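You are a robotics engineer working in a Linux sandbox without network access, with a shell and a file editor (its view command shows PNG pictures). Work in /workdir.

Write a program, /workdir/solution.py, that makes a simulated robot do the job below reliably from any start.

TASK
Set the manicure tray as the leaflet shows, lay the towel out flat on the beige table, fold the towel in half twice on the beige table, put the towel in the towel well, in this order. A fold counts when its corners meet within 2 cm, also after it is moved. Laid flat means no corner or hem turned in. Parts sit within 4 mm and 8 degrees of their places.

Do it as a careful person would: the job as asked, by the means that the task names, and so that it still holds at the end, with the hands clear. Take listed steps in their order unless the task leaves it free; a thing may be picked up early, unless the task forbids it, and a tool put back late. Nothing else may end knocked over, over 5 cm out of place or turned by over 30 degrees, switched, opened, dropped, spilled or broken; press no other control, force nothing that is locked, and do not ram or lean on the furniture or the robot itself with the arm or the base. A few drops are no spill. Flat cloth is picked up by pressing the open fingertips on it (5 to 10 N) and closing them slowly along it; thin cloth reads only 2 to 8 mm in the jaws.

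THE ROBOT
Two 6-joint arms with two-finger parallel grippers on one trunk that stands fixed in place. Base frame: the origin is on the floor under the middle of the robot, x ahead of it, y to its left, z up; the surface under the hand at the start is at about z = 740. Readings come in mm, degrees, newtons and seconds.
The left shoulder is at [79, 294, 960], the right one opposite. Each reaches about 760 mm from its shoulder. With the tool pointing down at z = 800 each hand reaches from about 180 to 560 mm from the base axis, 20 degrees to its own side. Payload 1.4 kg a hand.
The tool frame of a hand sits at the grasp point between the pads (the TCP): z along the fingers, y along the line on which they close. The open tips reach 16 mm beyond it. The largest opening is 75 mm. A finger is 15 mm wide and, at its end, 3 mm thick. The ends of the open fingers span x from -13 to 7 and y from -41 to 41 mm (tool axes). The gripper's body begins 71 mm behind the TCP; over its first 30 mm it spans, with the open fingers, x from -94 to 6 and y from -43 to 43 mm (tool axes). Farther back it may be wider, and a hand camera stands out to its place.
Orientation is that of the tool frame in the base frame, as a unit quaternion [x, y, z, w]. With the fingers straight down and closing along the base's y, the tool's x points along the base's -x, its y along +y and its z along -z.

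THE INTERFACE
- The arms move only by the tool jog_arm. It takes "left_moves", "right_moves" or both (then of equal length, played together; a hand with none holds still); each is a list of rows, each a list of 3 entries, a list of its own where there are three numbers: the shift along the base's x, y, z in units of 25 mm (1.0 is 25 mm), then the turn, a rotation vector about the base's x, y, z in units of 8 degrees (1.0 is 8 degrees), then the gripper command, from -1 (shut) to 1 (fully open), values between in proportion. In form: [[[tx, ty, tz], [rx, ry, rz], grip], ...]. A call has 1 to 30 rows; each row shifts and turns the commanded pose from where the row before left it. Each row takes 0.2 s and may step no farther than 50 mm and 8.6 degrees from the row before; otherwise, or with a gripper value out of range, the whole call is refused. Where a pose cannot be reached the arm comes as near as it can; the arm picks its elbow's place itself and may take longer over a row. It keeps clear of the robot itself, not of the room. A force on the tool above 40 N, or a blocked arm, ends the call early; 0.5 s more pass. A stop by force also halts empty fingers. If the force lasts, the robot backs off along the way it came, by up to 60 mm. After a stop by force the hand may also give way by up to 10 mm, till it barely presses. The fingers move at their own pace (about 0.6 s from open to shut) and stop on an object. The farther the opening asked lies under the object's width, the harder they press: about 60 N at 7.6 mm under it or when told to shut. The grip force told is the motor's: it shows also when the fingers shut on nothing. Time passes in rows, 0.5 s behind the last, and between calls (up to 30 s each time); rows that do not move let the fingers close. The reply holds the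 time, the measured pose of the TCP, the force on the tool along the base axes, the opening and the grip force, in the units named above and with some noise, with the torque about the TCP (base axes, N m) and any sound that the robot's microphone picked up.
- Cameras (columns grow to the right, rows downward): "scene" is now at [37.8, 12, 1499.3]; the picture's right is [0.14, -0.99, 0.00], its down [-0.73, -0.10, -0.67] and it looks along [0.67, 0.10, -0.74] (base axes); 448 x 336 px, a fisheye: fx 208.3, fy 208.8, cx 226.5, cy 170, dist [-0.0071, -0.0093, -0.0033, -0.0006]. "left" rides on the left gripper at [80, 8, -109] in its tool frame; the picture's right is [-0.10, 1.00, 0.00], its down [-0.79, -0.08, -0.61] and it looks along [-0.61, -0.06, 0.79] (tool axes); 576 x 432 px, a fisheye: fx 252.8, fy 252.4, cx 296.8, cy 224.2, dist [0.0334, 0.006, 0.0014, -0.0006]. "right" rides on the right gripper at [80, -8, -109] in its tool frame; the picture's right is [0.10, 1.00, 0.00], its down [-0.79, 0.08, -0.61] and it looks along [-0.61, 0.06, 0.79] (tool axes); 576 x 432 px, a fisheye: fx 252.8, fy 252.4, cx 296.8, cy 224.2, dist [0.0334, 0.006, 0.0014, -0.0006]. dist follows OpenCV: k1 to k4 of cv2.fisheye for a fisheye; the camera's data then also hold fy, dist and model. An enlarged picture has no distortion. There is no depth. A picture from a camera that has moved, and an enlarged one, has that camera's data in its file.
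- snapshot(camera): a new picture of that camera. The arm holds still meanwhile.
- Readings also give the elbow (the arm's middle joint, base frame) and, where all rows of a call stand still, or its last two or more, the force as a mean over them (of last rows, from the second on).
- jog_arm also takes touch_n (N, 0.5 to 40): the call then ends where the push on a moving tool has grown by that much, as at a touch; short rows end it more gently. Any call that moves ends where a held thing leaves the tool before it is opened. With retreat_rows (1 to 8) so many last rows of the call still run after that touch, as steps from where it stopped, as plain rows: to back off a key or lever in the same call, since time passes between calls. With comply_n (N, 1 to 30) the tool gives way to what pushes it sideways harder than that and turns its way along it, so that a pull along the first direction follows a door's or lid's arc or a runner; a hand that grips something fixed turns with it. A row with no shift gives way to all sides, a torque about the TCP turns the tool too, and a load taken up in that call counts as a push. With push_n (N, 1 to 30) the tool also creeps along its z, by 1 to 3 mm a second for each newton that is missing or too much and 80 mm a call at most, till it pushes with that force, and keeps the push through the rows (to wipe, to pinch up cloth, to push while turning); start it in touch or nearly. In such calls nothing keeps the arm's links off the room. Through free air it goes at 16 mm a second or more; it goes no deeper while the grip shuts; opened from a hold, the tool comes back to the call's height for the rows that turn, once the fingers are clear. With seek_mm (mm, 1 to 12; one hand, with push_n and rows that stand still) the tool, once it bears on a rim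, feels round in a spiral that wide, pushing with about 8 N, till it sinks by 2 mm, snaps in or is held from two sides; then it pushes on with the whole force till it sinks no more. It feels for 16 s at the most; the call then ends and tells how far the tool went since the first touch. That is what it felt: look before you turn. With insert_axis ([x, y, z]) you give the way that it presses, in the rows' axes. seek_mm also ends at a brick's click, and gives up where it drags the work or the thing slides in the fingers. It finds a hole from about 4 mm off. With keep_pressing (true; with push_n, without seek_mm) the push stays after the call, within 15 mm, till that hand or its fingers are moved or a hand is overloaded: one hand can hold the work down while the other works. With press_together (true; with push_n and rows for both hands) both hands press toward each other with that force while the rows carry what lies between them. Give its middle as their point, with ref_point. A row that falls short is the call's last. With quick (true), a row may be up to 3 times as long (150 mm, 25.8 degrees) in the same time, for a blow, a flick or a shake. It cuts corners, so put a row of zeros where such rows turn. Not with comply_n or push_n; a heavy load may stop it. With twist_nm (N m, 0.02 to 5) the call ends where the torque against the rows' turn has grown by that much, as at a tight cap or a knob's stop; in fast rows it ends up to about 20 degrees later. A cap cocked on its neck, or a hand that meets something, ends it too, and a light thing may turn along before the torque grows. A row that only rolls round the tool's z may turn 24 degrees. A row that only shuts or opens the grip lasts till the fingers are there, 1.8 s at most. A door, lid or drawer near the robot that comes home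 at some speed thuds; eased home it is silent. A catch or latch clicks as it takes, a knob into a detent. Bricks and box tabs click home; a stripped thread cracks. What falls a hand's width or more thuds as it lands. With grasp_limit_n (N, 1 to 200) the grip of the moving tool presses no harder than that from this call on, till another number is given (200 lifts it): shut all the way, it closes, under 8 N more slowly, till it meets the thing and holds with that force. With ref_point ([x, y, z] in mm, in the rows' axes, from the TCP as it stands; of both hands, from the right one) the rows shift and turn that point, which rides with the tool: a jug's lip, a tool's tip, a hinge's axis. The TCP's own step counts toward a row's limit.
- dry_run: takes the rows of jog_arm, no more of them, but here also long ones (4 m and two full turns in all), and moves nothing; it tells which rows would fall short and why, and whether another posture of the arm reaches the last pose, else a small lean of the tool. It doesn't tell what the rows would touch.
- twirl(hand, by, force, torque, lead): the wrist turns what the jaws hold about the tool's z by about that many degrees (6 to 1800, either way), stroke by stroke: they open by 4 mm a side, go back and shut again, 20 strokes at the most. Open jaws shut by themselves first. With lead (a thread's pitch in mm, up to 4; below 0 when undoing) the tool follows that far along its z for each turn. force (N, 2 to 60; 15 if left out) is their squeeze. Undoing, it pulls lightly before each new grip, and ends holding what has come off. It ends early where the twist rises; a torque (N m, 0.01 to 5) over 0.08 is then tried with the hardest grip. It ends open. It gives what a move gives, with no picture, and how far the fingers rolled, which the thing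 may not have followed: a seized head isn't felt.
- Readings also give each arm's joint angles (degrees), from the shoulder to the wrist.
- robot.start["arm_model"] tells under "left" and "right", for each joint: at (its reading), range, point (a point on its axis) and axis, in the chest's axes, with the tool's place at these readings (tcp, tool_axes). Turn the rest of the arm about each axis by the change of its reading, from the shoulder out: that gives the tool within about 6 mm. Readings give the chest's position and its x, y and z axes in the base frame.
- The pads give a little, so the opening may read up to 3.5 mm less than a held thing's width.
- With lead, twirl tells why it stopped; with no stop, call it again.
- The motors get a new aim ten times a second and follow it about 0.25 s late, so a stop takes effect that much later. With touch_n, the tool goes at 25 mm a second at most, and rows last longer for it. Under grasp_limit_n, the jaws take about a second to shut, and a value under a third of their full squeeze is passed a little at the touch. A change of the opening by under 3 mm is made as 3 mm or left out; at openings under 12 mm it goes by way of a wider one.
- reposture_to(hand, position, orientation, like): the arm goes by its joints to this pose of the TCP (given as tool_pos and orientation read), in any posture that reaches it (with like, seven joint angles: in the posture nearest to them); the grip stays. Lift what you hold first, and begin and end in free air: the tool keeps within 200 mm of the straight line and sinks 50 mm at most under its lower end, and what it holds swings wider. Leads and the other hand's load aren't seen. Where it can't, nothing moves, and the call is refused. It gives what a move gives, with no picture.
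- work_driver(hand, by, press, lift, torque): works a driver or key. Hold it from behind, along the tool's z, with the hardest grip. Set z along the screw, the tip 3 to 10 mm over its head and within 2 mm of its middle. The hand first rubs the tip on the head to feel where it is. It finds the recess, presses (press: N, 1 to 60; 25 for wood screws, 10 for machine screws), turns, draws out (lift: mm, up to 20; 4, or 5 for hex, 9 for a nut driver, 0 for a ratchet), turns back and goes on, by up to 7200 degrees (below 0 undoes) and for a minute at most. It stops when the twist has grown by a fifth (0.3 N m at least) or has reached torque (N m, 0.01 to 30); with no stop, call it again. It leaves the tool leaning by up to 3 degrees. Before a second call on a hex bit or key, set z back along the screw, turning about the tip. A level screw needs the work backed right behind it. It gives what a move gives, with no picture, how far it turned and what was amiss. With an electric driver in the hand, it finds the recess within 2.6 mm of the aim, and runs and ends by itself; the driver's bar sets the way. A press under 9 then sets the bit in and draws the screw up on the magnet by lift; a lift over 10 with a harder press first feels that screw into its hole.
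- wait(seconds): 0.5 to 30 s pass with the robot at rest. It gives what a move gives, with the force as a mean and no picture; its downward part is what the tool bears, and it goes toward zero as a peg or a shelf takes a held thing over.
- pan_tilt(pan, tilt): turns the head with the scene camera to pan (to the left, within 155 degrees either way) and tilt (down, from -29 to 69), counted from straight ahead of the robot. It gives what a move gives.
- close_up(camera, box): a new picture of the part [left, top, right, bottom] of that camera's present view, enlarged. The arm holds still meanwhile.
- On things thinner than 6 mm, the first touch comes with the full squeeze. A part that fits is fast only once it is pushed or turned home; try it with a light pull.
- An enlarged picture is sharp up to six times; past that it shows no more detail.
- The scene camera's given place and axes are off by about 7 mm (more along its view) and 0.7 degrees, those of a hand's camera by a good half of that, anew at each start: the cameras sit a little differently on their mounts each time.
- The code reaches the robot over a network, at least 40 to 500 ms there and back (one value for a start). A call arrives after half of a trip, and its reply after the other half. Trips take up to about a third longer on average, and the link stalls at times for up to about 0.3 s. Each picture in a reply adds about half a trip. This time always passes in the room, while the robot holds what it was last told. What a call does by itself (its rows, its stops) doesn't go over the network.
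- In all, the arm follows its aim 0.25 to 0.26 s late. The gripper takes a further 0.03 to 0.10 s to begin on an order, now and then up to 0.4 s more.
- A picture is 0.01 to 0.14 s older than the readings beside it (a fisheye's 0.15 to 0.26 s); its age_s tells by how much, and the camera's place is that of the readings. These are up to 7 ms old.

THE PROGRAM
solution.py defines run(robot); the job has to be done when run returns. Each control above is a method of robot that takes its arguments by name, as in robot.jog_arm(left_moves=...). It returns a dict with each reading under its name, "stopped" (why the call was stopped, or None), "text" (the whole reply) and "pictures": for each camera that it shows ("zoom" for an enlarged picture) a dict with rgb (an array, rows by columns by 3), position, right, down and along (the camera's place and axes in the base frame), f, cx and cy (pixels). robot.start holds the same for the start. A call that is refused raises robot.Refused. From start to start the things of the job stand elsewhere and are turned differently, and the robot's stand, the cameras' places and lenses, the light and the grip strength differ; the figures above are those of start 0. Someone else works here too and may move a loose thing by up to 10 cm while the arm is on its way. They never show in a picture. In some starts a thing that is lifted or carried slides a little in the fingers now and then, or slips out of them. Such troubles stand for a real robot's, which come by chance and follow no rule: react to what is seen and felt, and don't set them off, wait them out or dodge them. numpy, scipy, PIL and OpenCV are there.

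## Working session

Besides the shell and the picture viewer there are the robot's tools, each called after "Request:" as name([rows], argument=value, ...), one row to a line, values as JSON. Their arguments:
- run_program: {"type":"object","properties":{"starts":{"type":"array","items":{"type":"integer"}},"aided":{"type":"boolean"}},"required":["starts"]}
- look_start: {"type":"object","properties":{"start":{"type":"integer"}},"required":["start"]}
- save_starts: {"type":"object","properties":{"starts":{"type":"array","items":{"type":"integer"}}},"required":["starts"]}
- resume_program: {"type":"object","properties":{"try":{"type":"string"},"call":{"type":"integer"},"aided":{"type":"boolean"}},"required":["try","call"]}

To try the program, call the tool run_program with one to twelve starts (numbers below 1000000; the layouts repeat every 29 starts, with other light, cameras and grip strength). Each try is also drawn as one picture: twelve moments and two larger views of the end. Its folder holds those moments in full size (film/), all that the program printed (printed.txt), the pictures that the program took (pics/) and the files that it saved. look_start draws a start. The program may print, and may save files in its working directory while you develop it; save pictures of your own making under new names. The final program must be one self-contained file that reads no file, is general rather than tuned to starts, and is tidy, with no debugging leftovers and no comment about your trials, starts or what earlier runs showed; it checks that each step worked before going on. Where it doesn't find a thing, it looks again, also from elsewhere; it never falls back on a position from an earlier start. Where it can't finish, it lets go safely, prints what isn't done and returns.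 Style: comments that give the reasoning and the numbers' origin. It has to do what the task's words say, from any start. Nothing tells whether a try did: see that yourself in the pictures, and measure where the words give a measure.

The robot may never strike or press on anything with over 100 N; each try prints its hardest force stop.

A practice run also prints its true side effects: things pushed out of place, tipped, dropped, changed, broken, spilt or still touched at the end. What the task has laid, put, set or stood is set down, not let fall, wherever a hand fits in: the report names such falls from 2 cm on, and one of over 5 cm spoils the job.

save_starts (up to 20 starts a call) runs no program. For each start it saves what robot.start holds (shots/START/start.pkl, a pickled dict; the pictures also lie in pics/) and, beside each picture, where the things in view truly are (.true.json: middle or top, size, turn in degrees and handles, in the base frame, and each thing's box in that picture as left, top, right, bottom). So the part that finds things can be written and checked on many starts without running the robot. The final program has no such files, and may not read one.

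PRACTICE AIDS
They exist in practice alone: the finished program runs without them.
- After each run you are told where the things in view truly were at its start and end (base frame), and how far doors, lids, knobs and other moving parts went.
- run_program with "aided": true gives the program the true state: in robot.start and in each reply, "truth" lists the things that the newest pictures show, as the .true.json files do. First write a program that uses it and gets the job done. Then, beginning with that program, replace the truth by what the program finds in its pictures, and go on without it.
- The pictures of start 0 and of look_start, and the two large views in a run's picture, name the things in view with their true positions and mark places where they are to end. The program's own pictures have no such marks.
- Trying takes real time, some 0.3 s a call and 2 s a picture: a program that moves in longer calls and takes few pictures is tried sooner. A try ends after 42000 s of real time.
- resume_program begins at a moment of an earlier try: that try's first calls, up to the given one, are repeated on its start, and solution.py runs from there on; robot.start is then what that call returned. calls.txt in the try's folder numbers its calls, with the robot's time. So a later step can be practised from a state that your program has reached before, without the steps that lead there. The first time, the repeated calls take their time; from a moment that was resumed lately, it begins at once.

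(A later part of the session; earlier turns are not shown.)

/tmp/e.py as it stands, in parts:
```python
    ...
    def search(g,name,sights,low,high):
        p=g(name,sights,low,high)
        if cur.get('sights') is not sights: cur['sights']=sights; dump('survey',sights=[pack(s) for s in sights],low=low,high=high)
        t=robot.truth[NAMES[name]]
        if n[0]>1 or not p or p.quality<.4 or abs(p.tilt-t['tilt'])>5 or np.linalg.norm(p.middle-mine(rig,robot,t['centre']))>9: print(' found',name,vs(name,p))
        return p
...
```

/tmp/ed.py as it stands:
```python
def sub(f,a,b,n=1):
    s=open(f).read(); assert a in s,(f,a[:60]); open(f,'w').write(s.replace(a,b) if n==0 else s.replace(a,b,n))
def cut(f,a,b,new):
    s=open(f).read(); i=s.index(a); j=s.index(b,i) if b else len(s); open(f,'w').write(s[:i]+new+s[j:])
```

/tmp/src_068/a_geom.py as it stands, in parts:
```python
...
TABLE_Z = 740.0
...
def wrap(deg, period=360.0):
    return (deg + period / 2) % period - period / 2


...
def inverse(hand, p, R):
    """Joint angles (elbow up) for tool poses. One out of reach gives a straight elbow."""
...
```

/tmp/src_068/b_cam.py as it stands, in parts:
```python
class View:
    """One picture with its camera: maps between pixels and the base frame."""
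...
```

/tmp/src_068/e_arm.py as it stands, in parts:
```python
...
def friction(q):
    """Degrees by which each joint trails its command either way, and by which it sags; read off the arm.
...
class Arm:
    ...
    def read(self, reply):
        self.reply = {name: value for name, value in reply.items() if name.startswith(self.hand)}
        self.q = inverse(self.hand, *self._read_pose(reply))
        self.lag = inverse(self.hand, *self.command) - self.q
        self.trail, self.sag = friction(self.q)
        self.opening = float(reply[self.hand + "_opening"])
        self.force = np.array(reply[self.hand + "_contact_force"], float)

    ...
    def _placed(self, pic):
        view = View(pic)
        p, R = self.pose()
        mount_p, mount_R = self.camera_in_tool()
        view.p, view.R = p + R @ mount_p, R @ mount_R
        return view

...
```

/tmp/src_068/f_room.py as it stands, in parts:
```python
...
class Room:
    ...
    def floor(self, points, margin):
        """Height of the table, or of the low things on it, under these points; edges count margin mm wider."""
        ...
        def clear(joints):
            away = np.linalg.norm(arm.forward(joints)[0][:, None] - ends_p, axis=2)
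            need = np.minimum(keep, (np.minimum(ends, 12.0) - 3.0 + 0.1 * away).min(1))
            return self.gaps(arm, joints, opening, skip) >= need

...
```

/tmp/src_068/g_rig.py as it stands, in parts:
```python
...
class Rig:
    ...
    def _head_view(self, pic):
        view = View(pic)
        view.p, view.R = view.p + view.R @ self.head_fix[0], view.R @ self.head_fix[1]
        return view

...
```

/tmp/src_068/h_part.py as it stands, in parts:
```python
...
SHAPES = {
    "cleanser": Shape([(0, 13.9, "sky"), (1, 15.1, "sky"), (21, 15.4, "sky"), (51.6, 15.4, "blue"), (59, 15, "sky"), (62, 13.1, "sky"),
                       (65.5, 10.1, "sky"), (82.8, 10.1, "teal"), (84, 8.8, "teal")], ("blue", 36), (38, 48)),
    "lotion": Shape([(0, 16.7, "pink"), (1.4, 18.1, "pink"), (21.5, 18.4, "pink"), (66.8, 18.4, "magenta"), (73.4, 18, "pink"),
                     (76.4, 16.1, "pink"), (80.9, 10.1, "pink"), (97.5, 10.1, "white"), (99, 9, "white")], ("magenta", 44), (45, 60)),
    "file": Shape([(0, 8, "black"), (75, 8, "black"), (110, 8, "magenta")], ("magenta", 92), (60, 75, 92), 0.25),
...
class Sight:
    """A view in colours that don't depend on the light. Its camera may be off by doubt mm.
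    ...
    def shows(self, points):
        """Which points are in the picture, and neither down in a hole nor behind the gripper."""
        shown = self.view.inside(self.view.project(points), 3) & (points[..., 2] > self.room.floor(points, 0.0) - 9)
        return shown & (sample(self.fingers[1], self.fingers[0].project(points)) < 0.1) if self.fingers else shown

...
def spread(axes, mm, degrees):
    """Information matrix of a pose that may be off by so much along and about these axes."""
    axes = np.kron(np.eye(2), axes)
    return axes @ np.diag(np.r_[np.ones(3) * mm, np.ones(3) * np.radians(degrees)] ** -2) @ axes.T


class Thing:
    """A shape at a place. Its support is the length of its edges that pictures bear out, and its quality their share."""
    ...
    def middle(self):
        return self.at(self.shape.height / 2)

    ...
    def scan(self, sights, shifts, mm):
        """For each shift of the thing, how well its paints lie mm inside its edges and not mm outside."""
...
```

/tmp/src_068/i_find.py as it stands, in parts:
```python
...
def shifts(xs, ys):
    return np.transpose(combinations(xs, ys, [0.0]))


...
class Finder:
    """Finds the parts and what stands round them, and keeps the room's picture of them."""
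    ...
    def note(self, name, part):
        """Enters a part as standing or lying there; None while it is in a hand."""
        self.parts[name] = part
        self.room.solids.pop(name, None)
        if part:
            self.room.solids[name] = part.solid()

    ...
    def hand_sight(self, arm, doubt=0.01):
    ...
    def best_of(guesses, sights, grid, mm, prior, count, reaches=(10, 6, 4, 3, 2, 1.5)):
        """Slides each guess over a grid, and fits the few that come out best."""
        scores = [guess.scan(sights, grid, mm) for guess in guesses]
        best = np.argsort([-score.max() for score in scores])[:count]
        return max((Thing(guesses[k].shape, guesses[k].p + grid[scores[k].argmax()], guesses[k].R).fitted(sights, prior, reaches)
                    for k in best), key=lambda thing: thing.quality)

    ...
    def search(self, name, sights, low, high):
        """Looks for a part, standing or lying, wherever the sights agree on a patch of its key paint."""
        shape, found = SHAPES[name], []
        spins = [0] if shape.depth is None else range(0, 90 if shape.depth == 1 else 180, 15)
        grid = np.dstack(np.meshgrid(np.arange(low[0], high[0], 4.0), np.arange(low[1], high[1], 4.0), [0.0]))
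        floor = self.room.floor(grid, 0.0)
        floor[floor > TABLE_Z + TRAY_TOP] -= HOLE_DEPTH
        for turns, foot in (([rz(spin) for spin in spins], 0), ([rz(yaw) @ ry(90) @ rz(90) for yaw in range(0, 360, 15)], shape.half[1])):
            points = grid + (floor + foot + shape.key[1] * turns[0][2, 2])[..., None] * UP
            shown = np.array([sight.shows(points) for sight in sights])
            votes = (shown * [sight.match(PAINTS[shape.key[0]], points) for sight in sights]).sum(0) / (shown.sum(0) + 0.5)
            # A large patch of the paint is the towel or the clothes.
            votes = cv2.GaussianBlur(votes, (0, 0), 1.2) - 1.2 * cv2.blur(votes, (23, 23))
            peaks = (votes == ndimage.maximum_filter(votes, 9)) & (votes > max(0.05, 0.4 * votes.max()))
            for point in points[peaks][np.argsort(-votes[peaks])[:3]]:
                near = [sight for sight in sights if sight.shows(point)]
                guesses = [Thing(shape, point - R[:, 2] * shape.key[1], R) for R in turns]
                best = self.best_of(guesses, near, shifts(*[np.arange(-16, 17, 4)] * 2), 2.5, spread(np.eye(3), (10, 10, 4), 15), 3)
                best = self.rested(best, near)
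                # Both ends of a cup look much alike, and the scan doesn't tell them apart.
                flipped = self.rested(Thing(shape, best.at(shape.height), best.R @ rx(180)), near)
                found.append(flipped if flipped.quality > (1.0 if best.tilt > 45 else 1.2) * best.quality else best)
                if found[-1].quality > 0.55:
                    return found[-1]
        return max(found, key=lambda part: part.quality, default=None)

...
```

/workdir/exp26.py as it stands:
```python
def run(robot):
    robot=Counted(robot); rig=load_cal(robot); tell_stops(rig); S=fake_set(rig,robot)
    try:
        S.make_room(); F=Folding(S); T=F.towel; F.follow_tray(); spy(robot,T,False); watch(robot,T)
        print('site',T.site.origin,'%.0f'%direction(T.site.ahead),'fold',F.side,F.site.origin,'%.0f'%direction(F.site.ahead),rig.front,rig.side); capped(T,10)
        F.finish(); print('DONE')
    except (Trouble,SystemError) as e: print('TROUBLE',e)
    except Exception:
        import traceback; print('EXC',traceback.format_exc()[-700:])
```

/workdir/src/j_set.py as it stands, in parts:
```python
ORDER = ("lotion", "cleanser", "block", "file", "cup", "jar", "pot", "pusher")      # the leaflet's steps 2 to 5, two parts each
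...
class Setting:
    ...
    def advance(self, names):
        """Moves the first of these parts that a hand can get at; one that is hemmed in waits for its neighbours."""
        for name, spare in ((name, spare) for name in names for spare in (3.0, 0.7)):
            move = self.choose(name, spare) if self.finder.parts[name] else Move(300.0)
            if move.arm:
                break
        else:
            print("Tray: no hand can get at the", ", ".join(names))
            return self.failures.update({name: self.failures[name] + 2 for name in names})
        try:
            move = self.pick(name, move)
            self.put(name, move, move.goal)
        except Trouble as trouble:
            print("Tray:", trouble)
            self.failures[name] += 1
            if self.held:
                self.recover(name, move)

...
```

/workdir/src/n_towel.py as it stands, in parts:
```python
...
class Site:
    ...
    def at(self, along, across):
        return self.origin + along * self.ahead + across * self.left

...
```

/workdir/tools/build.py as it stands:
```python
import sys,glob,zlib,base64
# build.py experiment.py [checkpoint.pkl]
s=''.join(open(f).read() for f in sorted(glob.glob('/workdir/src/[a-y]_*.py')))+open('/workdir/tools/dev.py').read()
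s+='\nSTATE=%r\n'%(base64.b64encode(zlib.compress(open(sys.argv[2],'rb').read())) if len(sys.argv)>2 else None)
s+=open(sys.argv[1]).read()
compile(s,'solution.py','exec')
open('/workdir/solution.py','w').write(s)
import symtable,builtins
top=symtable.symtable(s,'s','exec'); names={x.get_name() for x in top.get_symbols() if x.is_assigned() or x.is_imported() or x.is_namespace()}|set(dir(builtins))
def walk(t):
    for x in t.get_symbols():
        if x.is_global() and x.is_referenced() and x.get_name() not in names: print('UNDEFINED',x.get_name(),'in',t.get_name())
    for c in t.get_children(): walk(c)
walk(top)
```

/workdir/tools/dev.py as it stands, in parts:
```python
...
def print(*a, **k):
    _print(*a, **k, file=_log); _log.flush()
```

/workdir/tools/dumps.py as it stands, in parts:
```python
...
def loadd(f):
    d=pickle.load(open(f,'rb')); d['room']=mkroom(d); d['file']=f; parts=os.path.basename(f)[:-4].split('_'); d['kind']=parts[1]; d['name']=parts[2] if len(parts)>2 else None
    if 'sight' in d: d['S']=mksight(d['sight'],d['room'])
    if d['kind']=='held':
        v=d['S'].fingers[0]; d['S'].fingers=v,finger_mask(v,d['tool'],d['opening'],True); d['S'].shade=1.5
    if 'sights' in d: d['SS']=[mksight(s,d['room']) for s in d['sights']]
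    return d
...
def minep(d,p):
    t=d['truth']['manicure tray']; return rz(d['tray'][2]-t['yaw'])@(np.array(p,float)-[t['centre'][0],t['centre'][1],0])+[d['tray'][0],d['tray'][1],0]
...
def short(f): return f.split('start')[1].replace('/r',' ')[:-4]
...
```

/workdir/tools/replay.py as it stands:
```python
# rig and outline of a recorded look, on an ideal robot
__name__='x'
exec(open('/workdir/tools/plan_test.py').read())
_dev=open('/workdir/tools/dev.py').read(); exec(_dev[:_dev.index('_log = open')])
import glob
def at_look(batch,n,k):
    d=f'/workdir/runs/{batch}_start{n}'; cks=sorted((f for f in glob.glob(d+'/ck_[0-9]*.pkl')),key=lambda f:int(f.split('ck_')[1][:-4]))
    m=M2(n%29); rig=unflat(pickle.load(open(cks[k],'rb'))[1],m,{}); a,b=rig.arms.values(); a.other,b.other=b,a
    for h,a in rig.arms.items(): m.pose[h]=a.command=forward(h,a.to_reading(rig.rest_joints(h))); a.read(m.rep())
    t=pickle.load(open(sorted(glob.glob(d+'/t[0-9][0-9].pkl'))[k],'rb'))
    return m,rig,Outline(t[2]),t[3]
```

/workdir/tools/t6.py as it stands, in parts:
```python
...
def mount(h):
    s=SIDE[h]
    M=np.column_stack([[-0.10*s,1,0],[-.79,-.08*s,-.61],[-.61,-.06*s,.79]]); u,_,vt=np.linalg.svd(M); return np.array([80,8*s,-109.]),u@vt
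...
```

```bash
cd /workdir && sed -n 1,224p src/e_arm.py
```

```text
class Trouble(Exception):
    """A step did not work; the caller looks again and retries, or gives up."""


class NoWay(Trouble):
    """A move was not begun, because no clear way for it was found."""


def between(a, b, t):
    """The pose a fraction t of the way from pose a to pose b."""
    return a[0] + (b[0] - a[0]) * t, rot(rotvec(b[1] @ a[1].T) * t) @ a[1]


def pose_gap(a, b):
    cos = (np.sum(a[1] * b[1]) - 1) / 2
    return np.linalg.norm(b[0] - a[0]), math.degrees(math.acos(max(-1.0, min(1.0, cos))))


def line(poses, step, turn=6.0):
    """Poses along straight lines through the given ones, one for each row of 0.2 s."""
    out = []
    for a, b in zip(poses[:-1], poses[1:]):
        mm, deg = pose_gap(a, b)
        n = int(max(mm / step, deg / turn)) + 1
        out += [between(a, b, (i + 1) / n) for i in range(n)]
    return out


def grip_for(opening):
    return float(np.clip(opening / 37.5 - 1, -1, 1))


def friction(q):
    """Degrees by which each joint trails its command either way, and by which it sags; read off the arm.

    At the shoulder and at the wrist's pitch both grow with the lever (in m) of the weight beyond."""
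    r = np.radians(q)
    hand = -0.125 * math.sin(r[1] + r[2] + r[3])
    whole = 0.264 * math.sin(r[1]) + 0.252 * math.cos(r[1] + r[2] - 0.24) + hand
    return (np.array([0.35, max(0.1 + 3.35 * whole, 0.6), 1.05, 0.78 + 3.3 * abs(hand), 0.85, 0.85]),
            np.array([0.0, -0.55 * whole, 0.0, -0.1, 0.0, 0.0]))


STIFFNESS = np.array([80.0, 80.0, 80.0, 10.0, 10.0, 10.0])      # each joint gives way like a spring, N m per radian
EMPTY = 1.5                                     # jaws that read less than this hold nothing
TIP = 16.0                                      # the fingertips' reach beyond the TCP
# Corrections of an arm, all found anew from pictures of the tray: six joint zeros, their
# play and their sag (degrees), the shift (mm) and lean (degrees) of the arm's foot, and the
# shift and turn of the camera on its mount. Their usual values, and their spread:
CORRECTION_START = np.r_[np.zeros(6), -0.16, -0.08, -0.03, -0.02, -0.12, -0.08,
                         -0.1, 0.25, 0.35, -0.85, -0.5, 0.0, 0.0, 0.0, 0.0, 0.0, -1.0, np.zeros(6)]
CORRECTION_SPREAD = np.r_[[3.0] * 6, [0.06] * 6, [0.3] * 6, [5.0] * 3, [0.4] * 2, [3.5] * 3, [0.35] * 3]


def corrected_joints(q, lean, fix):
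    """True joint angles from those read: each joint sags in step with the weight's lever on it."""
    r = np.radians(q)
    pitch = r[1] + r[2] + r[3]
    lever = np.array([r[0], math.sin(r[1]), math.cos(r[1] + r[2]), math.sin(pitch), math.sin(r[4]) * math.cos(pitch),
                      math.sin(pitch) * math.sin(r[5]) + math.cos(pitch) * math.cos(r[5]) * math.sin(r[4])])
    return q + fix[:6] + fix[6:12] * lean + fix[12:18] * lever


def footing(hand, fix):
    """Turn and shift that take the arm's own frame to the frame of the table."""
    foot, R = np.array([60.0, 300.0 * SIDE[hand], 900.0]), rx(fix[21]) @ ry(fix[22])
    return R, foot + fix[18:21] - R @ foot


def drive(plans, **options):
    """Plays commanded joint angles and grips, {arm: (commands, grips)}, for one arm or both."""
    arms = list(plans)
    todo = [{arm: (forward(arm.hand, plans[arm][0][k]), float(plans[arm][1][k])) for arm in arms}
            for k in range(len(plans[arms[0]][0]))]
    while todo:
        steps, last = [], {arm: (arm.command, arm.grip) for arm in arms}
        for step in todo:
            # A row may be 50 mm and 8.6 degrees long at the most.
            n = int(max(max(mm / 48.0, deg / 8.3) for mm, deg in (pose_gap(last[arm][0], step[arm][0]) for arm in arms))) + 1
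            steps += [{arm: (between(last[arm][0], step[arm][0], (i + 1) / n), step[arm][1]) for arm in arms} for i in range(n)]
            last = step
        count = math.ceil(len(steps) / math.ceil(len(steps) / 30))
        moves = {arm.hand + "_moves": jog_rows(arm.command, [step[arm] for step in steps[:count]]) for arm in arms}
        reply = arms[0].robot.jog_arm(**moves, **options)
        for arm in arms:
            arm.command, arm.grip = steps[count - 1][arm]
            arm.read(reply)
        why = reply.get("stopped") or next((text for name, text in reply.items() if "out of reach" in name), None)
        if why:
            for arm in (arms[0], arms[0].other):
                arm.resume(reply)
            # Cloth that settles in the jaws ends a call just as a thing that falls out does.
            if "left the tool" not in why or min(arm.opening for arm in arms) < EMPTY:
                raise Trouble("the arm stopped: %s" % why)
            count = int(re.search(r"row (\d+)", why).group(1))
        todo = steps[count:]


def allowed(ways):
    """Whether the robot's self-check passes these runs of true joint angles, {arm: joints}."""
    moves = {}
    for arm, joints in ways.items():
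        picks = np.linspace(0, len(joints) - 1, min(len(joints), 30)).round().astype(int)
        moves[arm.hand + "_moves"] = jog_rows(arm.command, [(forward(arm.hand, arm.to_reading(joints[k])), arm.grip) for k in picks])
    try:
        return "would meet" not in arm.robot.dry_run(**moves)["text"]
    except arm.robot.Refused:
        return True


def jog_rows(pose, steps):
    rows = []
    for (p, R), grip in steps:
        rows.append([((p - pose[0]) / 25).tolist(), (np.degrees(rotvec(R @ pose[1].T)) / 8).tolist(), grip])
        pose = p, R
    return rows


class Arm:
    """Moves one arm through true poses, making up for its reading errors and its friction."""

    def __init__(self, robot, hand):
        self.robot, self.hand, self.other = robot, hand, None
        self.set_fix(CORRECTION_START.copy())
        self.grip = 1.0
        self.load = np.zeros((0, 4))            # spheres (tool axes, radius) over what it carries
        self.command = self._read_pose(robot.start)
        self.lead = np.zeros(6)                 # how far the command leads each joint, as a share of its friction
        self.read(robot.start)
        view = View(robot.start["pictures"][hand])
        p, R = self.command
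        self.mount = R.T @ (view.p - p), R.T @ view.R

    def set_fix(self, fix):
        self.fix, self.foot = fix, footing(self.hand, fix)

    def _read_pose(self, reply):
        return (np.array(reply[self.hand + "_tool_pos"], float),
                Rotation.from_quat(reply[self.hand + "_orientation"]).as_matrix())

    def read(self, reply):
        self.reply = {name: value for name, value in reply.items() if name.startswith(self.hand)}
        self.q = inverse(self.hand, *self._read_pose(reply))
        self.lag = inverse(self.hand, *self.command) - self.q
        self.trail, self.sag = friction(self.q)
        self.opening = float(reply[self.hand + "_opening"])
        self.force = np.array(reply[self.hand + "_contact_force"], float)

    def resume(self, reply):
        """A stop of either arm leaves both commands unknown; gives the present pose as a new one."""
        self.command, self.lead = self._read_pose(reply), np.zeros(6)
        try:
            reply = self.robot.reposture_to(hand=self.hand, position=self.command[0].tolist(),
                                            orientation=list(reply[self.hand + "_orientation"]),
                                            like=list(reply[self.hand + "_joint angles"]))
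        except self.robot.Refused:
            pass
        self.read(reply)

    @property
    def lean(self):
        """Which way each joint's play is taken up, from -1 to 1."""
        return np.clip((self.lag - self.sag) / (0.5 * self.trail), -1, 1)

    def joints(self):
        return corrected_joints(self.q, self.lean, self.fix)

    def forward(self, q):
        p, axes = forward(self.hand, np.asarray(q))
        return p @ self.foot[0].T + self.foot[1], self.foot[0] @ axes

    def inverse(self, p, axes):
        return inverse(self.hand, (p - self.foot[1]) @ self.foot[0], self.foot[0].T @ axes)

    def pose(self):
        return self.forward(self.joints())

    def heading(self, p):
        return math.degrees(math.atan2(p[1] - 300.0 * SIDE[self.hand], p[0] - 60.0))

    def camera_in_tool(self, fix=None):
        fix = self.fix if fix is None else fix
        return self.mount[0] + fix[23:26], rot(np.radians(fix[26:29])) @ self.mount[1]

    def to_reading(self, q_true, lean=0.0):
        return q_true - (corrected_joints(q_true, lean, self.fix) - q_true)

    def margin(self, q):
        """Degrees left to the nearest joint limit at true joint angles, less for poses out of reach."""
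        return joint_margin(q - self.fix[:6])

    def commands(self, joints, start=None):
        """Commands that lead each joint through true angles by most of its friction lag."""
        out, last = [], self.joints() if start is None else start
        for q in joints:
            moving = np.abs(q - last) > 0.04
            self.lead, last = np.where(moving, 0.85 * np.sign(q - last), self.lead), np.where(moving, q, last)
            trail, sag = friction(q)
            out.append(np.clip(self.to_reading(q, self.lead) + sag + self.lead * trail, JOINT_LOW + [1, 1, 20, 1, 1, 1], JOINT_HIGH - 1))
        return out

    def play(self, joints, opening=None, still=1, **options):
        commands = self.commands(joints)
        commands += commands[-1:] * still
        drive({self: (commands, [self.grip if opening is None else grip_for(opening)] * len(commands))}, **options)

    def solve(self, poses):
        joints = self.inverse(*map(np.array, zip(*poses)))
        if self.margin(joints).min() < -2:
            raise NoWay("a pose on the way is out of reach")
        return list(joints)

    def through(self, poses, step=25.0, turn=6.0, opening=None, still=1, **options):
        """Straight lines from where the tool is through true poses; step is mm a row."""
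        self.play(self.solve(line([self.pose()] + list(poses), step, turn)), opening, still, **options)

    def curve(self, corners, step=35.0, start=None):
        """Joint angles on straight lines in joint space, easing in and out."""
        joints, last = [], self.joints() if start is None else start
        for q in corners:
            mm, deg = pose_gap(forward(self.hand, last), forward(self.hand, q))
            n = int(1.3 * max(mm / step, deg / 7.0, np.abs(q - last).max() / 8.0)) + 1
```

```bash
cd /workdir && python tools/build.py exp26.py >/dev/null 2>&1; cat > tools/refind.py <<'E'
# sights of a recorded run from its pictures
exec(open('/workdir/tools/replay.py').read())
import json
from PIL import Image
def pic(d,name):
    p=json.load(open(f'{d}/pics/{name}.json')); p['rgb']=np.array(Image.open(f'{d}/pics/{name}.png').convert('RGB')); return p
def sights_of(batch,n,heads,hands):
    d=f'/workdir/runs/{batch}_start{n}'; m,rig,_,_=at_look(batch,n,0); F=Finder(rig); out=[]
    for h in heads: out.append(Sight(rig._head_view(pic(d,'%03d_zoom'%h)),rig.table,rig.room,2.5))
    arm=rig.arms['right']
    for h in hands:
        P=pic(d,'%03d_right'%h); v=View(P); R=v.R@arm.mount[1].T; p=v.p-R@arm.mount[0]
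        arm.q=inverse('right',p,R); arm.trail,arm.sag=friction(arm.q); arm.lag=arm.sag; arm.opening=75.
        arm.look=lambda: arm._placed(P)
        out.append(F.hand_sight(arm,2.0))
    return rig,F,out
E
cat > /tmp/t60.py <<'E'
exec(open('/workdir/tools/refind.py').read())
rig,F,S=sights_of('069',150,[143,144,145,146],[150,155,159])
r=F.rested
def rested(p,s):
    q=r(p,s); print(q.middle.round(),'tilt %.0f q %.2f sup %.0f'%(q.tilt,q.quality,q.support),len(s)); return q
F.rested=rested
b=rig.room.solids['board']; print(b.__dict__)
mid=b.p[:2] if hasattr(b,'p') else b.middle[:2]
p=F.search('cup',S,(rig.front-10,mid[1]-380),mid+(350,130))
up=Thing(SHAPES['cup'],at(p.middle,TABLE_Z),np.eye(3))
print('upright'); rested(up,S)
for s in S:
    if s.shows(up.middle): rested(up,[s]); rested(p,[s])
E
python /tmp/t60.py
```

```text
{'centre': array([ 382.4, -353.8,  744. ]), 'R': array([[ 1., -0.,  0.],
       [ 0.,  1.,  0.],
       [-0., -0.,  1.]]), 'half': array([150.,  70.,   4.]), 'cylinder': False}Traceback (most recent call last):
  File "/tmp/t60.py", line 8, in <module>
    mid=b.p[:2] if hasattr(b,'p') else b.middle[:2]
                                       ^^^^^^^^
AttributeError: 'Solid' object has no attribute 'middle'
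```

```bash
cd /workdir && sed -i "s/^mid=.*/mid=b.centre[:2]/" /tmp/t60.py && python /tmp/t60.py
```

```text
{'centre': array([ 382.4, -353.8,  744. ]), 'R': array([[ 1., -0.,  0.],
       [ 0.,  1.,  0.],
       [-0., -0.,  1.]]), 'half': array([150.,  70.,   4.]), 'cylinder': False}
[ 286. -593.  761.] tilt 0 q 0.52 sup 123 2
[ 287. -594.  760.] tilt 177 q 0.41 sup 45 2
[ 358. -326.  769.] tilt 0 q 0.13 sup 48 3
[ 360. -326.  772.] tilt 179 q 0.14 sup 26 3
[ 355. -316.  769.] tilt 26 q 0.13 sup 40 2
[ 354. -317.  770.] tilt 154 q 0.11 sup 18 2
[ 284. -590.  764.] tilt 92 q 0.35 sup 84 2
[ 284. -589.  764.] tilt 89 q 0.40 sup 47 2
[ 353. -358.  772.] tilt 76 q 0.18 sup 60 3
[ 352. -358.  770.] tilt 103 q 0.10 sup 25 3
[ 355. -295.  778.] tilt 98 q 0.14 sup 32 2
[ 357. -294.  779.] tilt 83 q 0.05 sup 13 2
upright
[ 286. -593.  761.] tilt 0 q 0.52 sup 172 7
[ 286. -593.  761.] tilt 0 q 0.60 sup 77 1
[ 286. -593.  761.] tilt 0 q 0.59 sup 77 1
[ 286. -593.  761.] tilt 0 q 0.44 sup 46 1
[ 286. -593.  761.] tilt 0 q 0.44 sup 46 1
```

```bash
cd /workdir && cat > /tmp/t61.py <<'E'
exec(open('/workdir/tools/refind.py').read())
rig,F,S=sights_of('069',150,[143,144,145,146],[150,155,159])
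r=F.rested; L=[]
def rested(p,s):
    q=r(p,s)
    if np.linalg.norm(q.middle[:2]-[286,-593])<30: L.append('%.0f>%.0f q %.2f'%(p.tilt,q.tilt,q.quality))
    return q
F.rested=rested
mid=rig.room.solids['board'].centre[:2]; rng=np.random.default_rng(0); p0=[s.view.p.copy() for s in S]
for k in range(10):
    for s,p in zip(S[4:],p0[4:]): s.view.p=p+rng.normal(0,1.5,3)
    m=mid+rng.normal(0,2,2); L.clear()
    p=F.search('cup',S,(rig.front-10+rng.normal(0,2),m[1]-380),m+(350,130)); print('%.0f %.2f'%(p.tilt,p.quality),L)
E
time python /tmp/t61.py
```

```text
4 0.53 ['23>4 q 0.53', '176>175 q 0.39', '93>92 q 0.36', '88>89 q 0.40']
0 0.53 ['0>0 q 0.53', '180>176 q 0.43', '93>91 q 0.35', '89>89 q 0.38']
0 0.51 ['3>0 q 0.51', '180>178 q 0.41', '93>91 q 0.33', '89>90 q 0.32']
0 0.53 ['0>0 q 0.53', '180>177 q 0.39', '92>91 q 0.34', '89>91 q 0.31']
89 0.41 ['18>24 q 0.13', '156>156 q 0.09', '93>91 q 0.35', '89>89 q 0.41']
0 0.52 ['2>0 q 0.52', '180>179 q 0.39', '93>91 q 0.35', '89>90 q 0.37']
0 0.52 ['3>0 q 0.52', '180>177 q 0.39', '92>91 q 0.33', '89>90 q 0.32']
89 0.40 ['162>162 q 0.07', '93>91 q 0.36', '89>89 q 0.40']
0 0.52 ['2>0 q 0.52', '180>176 q 0.41', '93>91 q 0.33', '89>89 q 0.39']
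0 0.53 ['1>0 q 0.53', '180>176 q 0.41', '93>92 q 0.34', '88>89 q 0.37']
real	0m9.801s
user	0m9.918s
sys	0m0.072s
```

```bash
cd /workdir && cat > /tmp/e1.py <<'E'
exec(open('/tmp/ed.py').read())
sub('src/i_find.py','''                best = self.best_of(guesses, near, shifts(*[np.arange(-16, 17, 4)] * 2), 2.5, spread(np.eye(3), (10, 10, 4), 15), 3)
                best = self.rested(best, near)
''','''                # It may lean on something; but a fit that is free to tilt may also stray from a part that doesn't.
                fits = [self.best_of(guesses, near, shifts(*[np.arange(-16, 17, 4)] * 2), 2.5, spread(np.eye(3), (10, 10, 4), (tilt, tilt, 15)), 3)
                        for tilt in (0.5, 15)]
                best = max((self.rested(fit, near) for fit in fits), key=lambda part: part.quality)
''')
sub('src/j_set.py','''            print("Tray: no hand can get at the", ", ".join(names))
            return self.failures.update({name: self.failures[name] + 2 for name in names})
''','''            # They may lie otherwise than they seem to, so they are looked for anew.
            print("Tray: no hand can get at the", ", ".join(names))
            for name in names:
                self.failures[name] += 2
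                self.finder.note(name, None)
            return
''')
E
python /tmp/e1.py && python tools/build.py exp26.py >/dev/null && sed -i 's/range(10)/range(20)/' /tmp/t61.py && python /tmp/t61.py | cut -c1-100
```

```text
4 0.53 ['0>0 q 0.15', '23>4 q 0.53', '176>175 q 0.39', '90>91 q 0.34', '93>92 q 0.36', '88>89 q 0.40
0 0.53 ['0>0 q 0.53', '0>0 q 0.53', '180>176 q 0.41', '90>91 q 0.35', '93>91 q 0.35', '89>89 q 0.38'
0 0.52 ['0>0 q 0.52', '3>0 q 0.51', '180>178 q 0.41', '90>91 q 0.33', '93>91 q 0.33', '89>90 q 0.32'
0 0.53 ['0>0 q 0.52', '0>0 q 0.53', '180>177 q 0.39', '90>91 q 0.34', '92>91 q 0.34', '89>91 q 0.31'
89 0.41 ['18>24 q 0.13', '90>91 q 0.35', '93>91 q 0.35', '89>89 q 0.41']
0 0.52 ['0>0 q 0.52', '2>0 q 0.52', '180>178 q 0.38', '90>91 q 0.33', '93>91 q 0.35', '89>90 q 0.37'
0 0.52 ['0>0 q 0.52', '3>0 q 0.52', '180>177 q 0.39', '90>91 q 0.34', '92>91 q 0.33', '89>90 q 0.31'
89 0.40 ['90>91 q 0.36', '93>91 q 0.36', '89>89 q 0.40']
0 0.52 ['0>0 q 0.52', '2>0 q 0.52', '180>176 q 0.41', '90>91 q 0.33', '93>91 q 0.33', '89>90 q 0.31'
0 0.53 ['0>0 q 0.53', '1>0 q 0.53', '180>176 q 0.41', '90>91 q 0.33', '93>92 q 0.34', '88>89 q 0.37'
89 0.41 ['90>91 q 0.33', '92>91 q 0.34', '89>89 q 0.41']
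0 0.52 ['0>0 q 0.52', '0>0 q 0.52', '180>177 q 0.43', '90>91 q 0.34', '92>91 q 0.34', '89>89 q 0.41'
0 0.52 ['0>0 q 0.52', '2>0 q 0.52', '180>176 q 0.42', '90>92 q 0.34', '93>91 q 0.35', '89>89 q 0.39'
0 0.52 ['0>0 q 0.52', '1>0 q 0.52', '180>178 q 0.40', '90>92 q 0.35', '93>92 q 0.35', '88>89 q 0.39'
89 0.41 ['0>0 q 0.16', '26>28 q 0.16', '152>153 q 0.09', '90>91 q 0.35', '92>91 q 0.35', '89>89 q 0.
0 0.52 ['0>0 q 0.52', '3>0 q 0.52', '180>177 q 0.39', '90>91 q 0.34', '93>91 q 0.35', '89>89 q 0.39'
0 0.52 ['0>0 q 0.52', '2>0 q 0.52', '180>177 q 0.41', '90>91 q 0.34', '92>91 q 0.34', '89>89 q 0.40'
0 0.52 ['0>0 q 0.52', '3>0 q 0.52', '180>177 q 0.41', '90>91 q 0.33', '93>91 q 0.33', '89>90 q 0.32'
2 0.52 ['0>0 q 0.52', '14>2 q 0.52', '178>174 q 0.43', '90>91 q 0.33', '93>92 q 0.35', '88>89 q 0.39
0 0.52 ['0>0 q 0.52', '3>0 q 0.52', '180>176 q 0.41', '90>91 q 0.34', '93>91 q 0.34', '89>90 q 0.31'
```

```bash
cd /workdir && cat > /tmp/t62.py <<'E'
exec(open('/workdir/tools/refind.py').read())
rig,F,S=sights_of('069',150,[143,144,145,146],[150,155,159])
bo=F.best_of; L=[]
def best_of(g,s,grid,*a):
    q=bo(g,s,grid,*a)
    if len(g)==1 and np.linalg.norm(g[0].middle[:2]-[286,-593])<50:
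        sc=g[0].scan(s,grid,2.5); L.append((g[0].middle[:2]-[286,-593],grid[sc.argmax()][:2],'%.2f'%sc.max(),q.middle[:2]-[286,-593],'%.2f'%q.quality,[S.index(x) for x in s]))
    return q
F.best_of=best_of
mid=rig.room.solids['board'].centre[:2]; rng=np.random.default_rng(0); p0=[s.view.p.copy() for s in S]
print(SHAPES['cup'].key)
for k in range(11):
    for s,p in zip(S[4:],p0[4:]): s.view.p=p+rng.normal(0,1.5,3)
    m=mid+rng.normal(0,2,2); L.clear()
    p=F.search('cup',S,(rig.front-10+rng.normal(0,2),m[1]-380),m+(350,130)); print('%.0f %.2f'%(p.tilt,p.quality),*L[0])
E
python /tmp/t62.py
```

```text
('teal', 32)
4 0.53 [-5.9 22. ] [-4. -8.] 0.10 [-11.1  16.7] 0.14 [0, 4]
0 0.53 [-9.3 25.9] [  0. -16.] 0.09 [-2.7  1.9] 0.52 [0, 4]
0 0.52 [-5.3 23.7] [ -4. -12.] 0.10 [0.  1.1] 0.52 [0, 4]
0 0.53 [-6.1 22.2] [ 4. -8.] 0.11 [-1.   0.7] 0.52 [0, 4]
89 0.41 [-3.3 24.9] [-12.  -4.] 0.10 [-12.8  24.8] 0.15 [0, 4]
0 0.52 [-8.6 19.3] [ 0. -8.] 0.11 [-0.8 -0.5] 0.52 [0, 4]
0 0.52 [-4.2 22.5] [ -4. -12.] 0.11 [ 0.6 -0.8] 0.52 [0, 4]
89 0.40 [-7.9 23.7] [0. 4.] 0.11 [-11.1  28.2] 0.16 [0, 4]
0 0.52 [-8.8 25.8] [  0. -16.] 0.10 [-0.6  0.9] 0.52 [0, 4]
0 0.53 [-11.7  24.9] [ 8. -8.] 0.12 [-2.4  5.2] 0.24 [0, 4]
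89 0.41 [-5.5 25.2] [0. 4.] 0.09 [-10.2  28.1] 0.16 [0, 4]
```

```bash
cd /workdir && cat > /tmp/e1.py <<'E'
exec(open('/tmp/ed.py').read())
cut('src/i_find.py','''                # It may lean on something;''','''                # Both ends of a cup''','''                # The patch may be a side wall's, and so lie off the part's axis.
                steps = 4 * np.arange(-8, 9) if shape.half[0] > 16 else 4 * np.arange(-4, 5)
                best = self.rested(self.best_of(guesses, near, shifts(steps, steps), 2.5, spread(np.eye(3), (10, 10, 4), 15), 3), near)
                if best.tilt > 45 and shape.depth is None:
                    # A squat part has much the same outline standing.
                    found.append(self.rested(Thing(shape, at(best.middle, self.room.floor(best.middle, 0.0)), np.eye(3)), near))
''')
E
python /tmp/e1.py; grep -n "def search" -A34 src/i_find.py | tail -22; python tools/build.py exp26.py >/dev/null && python /tmp/t62.py && python /tmp/t61.py | cut -c1-120
```

```text
139-            peaks = (votes == ndimage.maximum_filter(votes, 9)) & (votes > max(0.05, 0.4 * votes.max()))
140-            for point in points[peaks][np.argsort(-votes[peaks])[:3]]:
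141-                near = [sight for sight in sights if sight.shows(point)]
142-                guesses = [Thing(shape, point - R[:, 2] * shape.key[1], R) for R in turns]
143-                # The patch may be a side wall's, and so lie off the part's axis.
144-                steps = 4 * np.arange(-8, 9) if shape.half[0] > 16 else 4 * np.arange(-4, 5)
145-                best = self.rested(self.best_of(guesses, near, shifts(steps, steps), 2.5, spread(np.eye(3), (10, 10, 4), 15), 3), near)
146-                if best.tilt > 45 and shape.depth is None:
147-                    # A squat part has much the same outline standing.
148-                    found.append(self.rested(Thing(shape, at(best.middle, self.room.floor(best.middle, 0.0)), np.eye(3)), near))
149-                # Both ends of a cup look much alike, and the scan doesn't tell them apart.
150-                flipped = self.rested(Thing(shape, best.at(shape.height), best.R @ rx(180)), near)
151-                found.append(flipped if flipped.quality > (1.0 if best.tilt > 45 else 1.2) * best.quality else best)
152-                if found[-1].quality > 0.55:
153-                    return found[-1]
154-        return max(found, key=lambda part: part.quality, default=None)
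155-
156-    def look_down_on(self, arm, target):
157-        """A sight of the target from 330 mm, in the half of the picture that the fingers leave free."""
158-        turn, pitch = combinations(range(-60, 61, 20), range(-10, 41, 10))
159-        R = tool_R(arm.heading(target) + turn, pitch)
160-        joints = arm.inverse(at(target, TABLE_Z + 20) - R @ (330 * unit([-0.31, 0, 0.95]) + arm.mount[0]), R)
('teal', 32)
0 0.52 [-5.9 22. ] [  4. -24.] 0.32 [-0.5 -1.8] 0.51 [0, 4]
0 0.53 [-9.3 25.9] [  8. -28.] 0.29 [-2.6 -0.2] 0.51 [0, 4]
0 0.52 [-5.3 23.7] [  4. -24.] 0.32 [ 0.1 -0.8] 0.51 [0, 4]
0 0.53 [-6.1 22.2] [  4. -24.] 0.33 [-0.7 -0.8] 0.52 [0, 4]
0 0.52 [-3.3 24.9] [  4. -28.] 0.34 [ 1.1 -0.5] 0.50 [0, 4]
0 0.52 [-8.6 19.3] [  8. -24.] 0.32 [-0.1 -2.4] 0.53 [0, 4]
0 0.52 [-4.2 22.5] [  4. -24.] 0.35 [ 0.6 -2.8] 0.51 [0, 4]
0 0.53 [-7.9 23.7] [  8. -24.] 0.31 [-1.7 -0.6] 0.51 [0, 4]
0 0.52 [-8.8 25.8] [  8. -28.] 0.35 [-0.7 -1.4] 0.50 [0, 4]
0 0.53 [-11.7  24.9] [ 12. -28.] 0.30 [-2.8 -0.5] 0.51 [0, 4]
0 0.52 [-5.5 25.2] [  4. -28.] 0.30 [ 0.4 -0.1] 0.51 [0, 4]
0 0.52 ['3>0 q 0.52', '180>178 q 0.40', '83>89 q 0.41', '0>0 q 0.52', '91>91 q 0.34']
0 0.53 ['2>0 q 0.53', '180>176 q 0.40', '81>81 q 0.42', '0>0 q 0.52', '99>94 q 0.34']
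0 0.52 ['2>0 q 0.52', '180>177 q 0.39', '82>82 q 0.43', '0>0 q 0.52', '98>93 q 0.36']
0 0.53 ['1>0 q 0.53', '180>177 q 0.39', '82>82 q 0.43', '0>0 q 0.52', '98>93 q 0.35']
0 0.52 ['2>0 q 0.52', '180>177 q 0.40', '86>89 q 0.41', '0>0 q 0.51', '91>91 q 0.36']
0 0.52 ['1>0 q 0.52', '180>178 q 0.38', '83>82 q 0.42', '0>0 q 0.52', '98>93 q 0.35']
0 0.52 ['3>0 q 0.52', '180>178 q 0.39', '110>110 q 0.46', '0>0 q 0.52', '70>73 q 0.33']
0 0.53 ['2>0 q 0.53', '180>176 q 0.41', '82>81 q 0.42', '0>0 q 0.53', '99>94 q 0.36']
0 0.52 ['3>0 q 0.51', '180>176 q 0.43', '82>81 q 0.43', '0>0 q 0.52', '99>93 q 0.35']
0 0.53 ['3>0 q 0.53', '180>176 q 0.41', '81>81 q 0.43', '0>0 q 0.53', '99>93 q 0.35']
0 0.52 ['1>0 q 0.52', '180>178 q 0.41', '83>82 q 0.43', '0>0 q 0.52', '98>93 q 0.36']
0 0.52 ['3>0 q 0.52', '180>178 q 0.40', '82>82 q 0.42', '0>0 q 0.52', '98>93 q 0.35']
0 0.52 ['3>0 q 0.52', '180>176 q 0.40', '82>81 q 0.43', '0>0 q 0.52', '99>93 q 0.36']
0 0.52 ['2>0 q 0.51', '180>176 q 0.44', '82>82 q 0.43', '0>0 q 0.52', '98>93 q 0.36']
0 0.52 ['3>0 q 0.51', '180>177 q 0.39', '110>111 q 0.46', '0>0 q 0.52', '69>73 q 0.33']
0 0.52 ['3>0 q 0.52', '180>177 q 0.40', '82>82 q 0.43', '0>0 q 0.52', '98>93 q 0.36']
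0 0.52 ['2>0 q 0.52', '180>177 q 0.41', '83>89 q 0.40', '0>0 q 0.52', '91>91 q 0.35']
0 0.52 ['1>0 q 0.52', '180>176 q 0.40', '83>82 q 0.44', '0>0 q 0.52', '98>93 q 0.36']
0 0.52 ['3>0 q 0.52', '180>177 q 0.41', '82>82 q 0.44', '0>0 q 0.52', '98>93 q 0.35']
0 0.52 ['3>0 q 0.52', '180>176 q 0.41', '82>82 q 0.42', '0>0 q 0.52', '98>93 q 0.35']
```

```bash
cd /workdir && python - <<'E'
exec(open('/tmp/ed.py').read())
sub('src/i_find.py','''        return max(found, key=lambda part: part.quality, default=None)''','''        # A pose that does not rest flat is the less likely one.
        return max(found, key=lambda part: part.quality - 0.1 * (abs(wrap(part.tilt, 90)) > 10), default=None)''')
E
ls runs/*/r001_survey.pkl | wc -l; cat tools/dumps.py; grep -l "survey" tools/*.py /tmp/t*.py 2>/dev/null
```

```text
59
exec(open('/workdir/tools/common.py').read())
def mksight(d,room):
    f=d['fingers']; return Sight(asview(d['view']),d['table'],room,d['doubt'],f and (asview(f[0]),f[1].astype(np.float32)))
def mkroom(d):
    room=Room({})
    for k,v in d['solids'].items():
        s=object.__new__(Solid); s.__dict__.update(v); room.solids[k]=s
    return room
def loadd(f):
    d=pickle.load(open(f,'rb')); d['room']=mkroom(d); d['file']=f; parts=os.path.basename(f)[:-4].split('_'); d['kind']=parts[1]; d['name']=parts[2] if len(parts)>2 else None
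    if 'sight' in d: d['S']=mksight(d['sight'],d['room'])
    if d['kind']=='held':
        v=d['S'].fingers[0]; d['S'].fingers=v,finger_mask(v,d['tool'],d['opening'],True); d['S'].shade=1.5
    if 'sights' in d: d['SS']=[mksight(s,d['room']) for s in d['sights']]
    return d
def thing(d,key):
    if not d[key]: return None
    p,R,q=d[key]
    if d['kind']=='held': P,T=d['tool']; p,R=P+T@p,T@R
    return Thing(SHAPES[d['name']],p,R,q)
def minep(d,p):
    t=d['truth']['manicure tray']; return rz(d['tray'][2]-t['yaw'])@(np.array(p,float)-[t['centre'][0],t['centre'][1],0])+[d['tray'][0],d['tray'][1],0]
def label(im,s): cv2.putText(im,s,(3,14),0,.45,(0,0,0),3); cv2.putText(im,s,(3,14),0,.45,(255,255,255),1); return im
def short(f): return f.split('start')[1].replace('/r',' ')[:-4]
def tile(d,things,size=380,text=''):
    v=d['S'].view; im=v.rgb.copy()
    for t,c in things:
        if t: overlay(im,v,t,c)
    return label(cv2.resize(im,(size,size),interpolation=cv2.INTER_AREA),short(d['file'])+' '+text)
if sys.argv[0].endswith("dumps.py"):
    ims=[]
    for f in sys.argv[2:]:
        d=loadd(f); t=thing(d,'found'); ims.append(tile(d,[(t or thing(d,'guess'),(0,255,0))],int(os.environ.get('SZ',380)),'q%.2f'%t.quality if t else ''))
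    save('m',montage(ims,int(sys.argv[1])))
tools/devcloth.py
```

```bash
cd /workdir && head -12 tools/common.py; grep -n "^NAMES" tools/devcloth.py; cat > /tmp/t63.py <<'E'
exec(open('/workdir/tools/dumps.py').read())
import time
NAMES=eval([l for l in open('/workdir/tools/devcloth.py') if l.startswith('NAMES')][0].split('=',1)[1])
n=0; t0=time.time()
for f in sorted(glob.glob('/workdir/runs/*/r001_survey.pkl'))[int(sys.argv[1])::2]:
    d=loadd(f); F=object.__new__(Finder); F.room=d['room']; F.parts={}
    for name in ORDER:
        p=F.search(name,d['SS'],d['low'],d['high']); t=d['truth'][NAMES[name]]; n+=1
        if not p: print(short(f),name,None); continue
        e=p.middle-minep(d,t['centre'])
        if p.quality<.4 or abs(p.tilt-t['tilt'])>5 or np.linalg.norm(e)>9: print(f.split('runs/')[1][:12],name,e.round(),'tilt %.0f/%d q %.2f'%(p.tilt,t['tilt'],p.quality),flush=True)
print(n,time.time()-t0)
E
(OMP_NUM_THREADS=1 timeout 560 python /tmp/t63.py 0 > /tmp/o0 2>&1 &) ; OMP_NUM_THREADS=1 timeout 560 python /tmp/t63.py 1; sleep 10; cat /tmp/o0
```

```text
import sys,pickle,json,glob,os
for f in sorted(glob.glob('/workdir/src/[a-y]_*.py')): exec(compile(open(f).read(),f,'exec'))
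np.set_printoptions(precision=2,suppress=True,linewidth=170)
from PIL import Image
def loadpic(png):
    d=json.load(open(png[:-4]+'.json')); d['rgb']=np.array(Image.open(png).convert('RGB')); return d
def save(name,img): Image.fromarray(np.ascontiguousarray(img).astype(np.uint8)).save('/workdir/v/'+name+'.png')
def truth(s):
    th={}
    for c in ['scene','left','right']:
        for t in json.load(open(f'/workdir/shots/{s%29}/pics/000_{c}.true.json'))['things']: th[t['name']]=t
    return th
119:NAMES=dict(cleanser='cleanser bottle',lotion='hand lotion bottle',file='salon file',block='shine block',jar='cuticle cream jar',cup='soaking cup',pusher='cuticle pusher',pot='dappen pot')
046_start21/ lotion [ 4.  0. -1.] tilt 0/0 q 0.39
047_start20/ lotion [ 1. -1.  0.] tilt 0/0 q 0.37
050_start20/ lotion [ 1. -1.  0.] tilt 0/0 q 0.37
232 214.28393983840942
047_start1/r jar [ 3.  0. -1.] tilt 0/0 q 0.36
050_start1/r jar [ 4.  0. -1.] tilt 0/0 q 0.36
051_start1/r jar [ 4.  0. -1.] tilt 0/0 q 0.37
051_start9/r pot [ 166. -101.   -2.] tilt 89/0 q 0.22
052_start9/r pot [ 165. -100.   -2.] tilt 90/0 q 0.22
240 216.07353615760803
```

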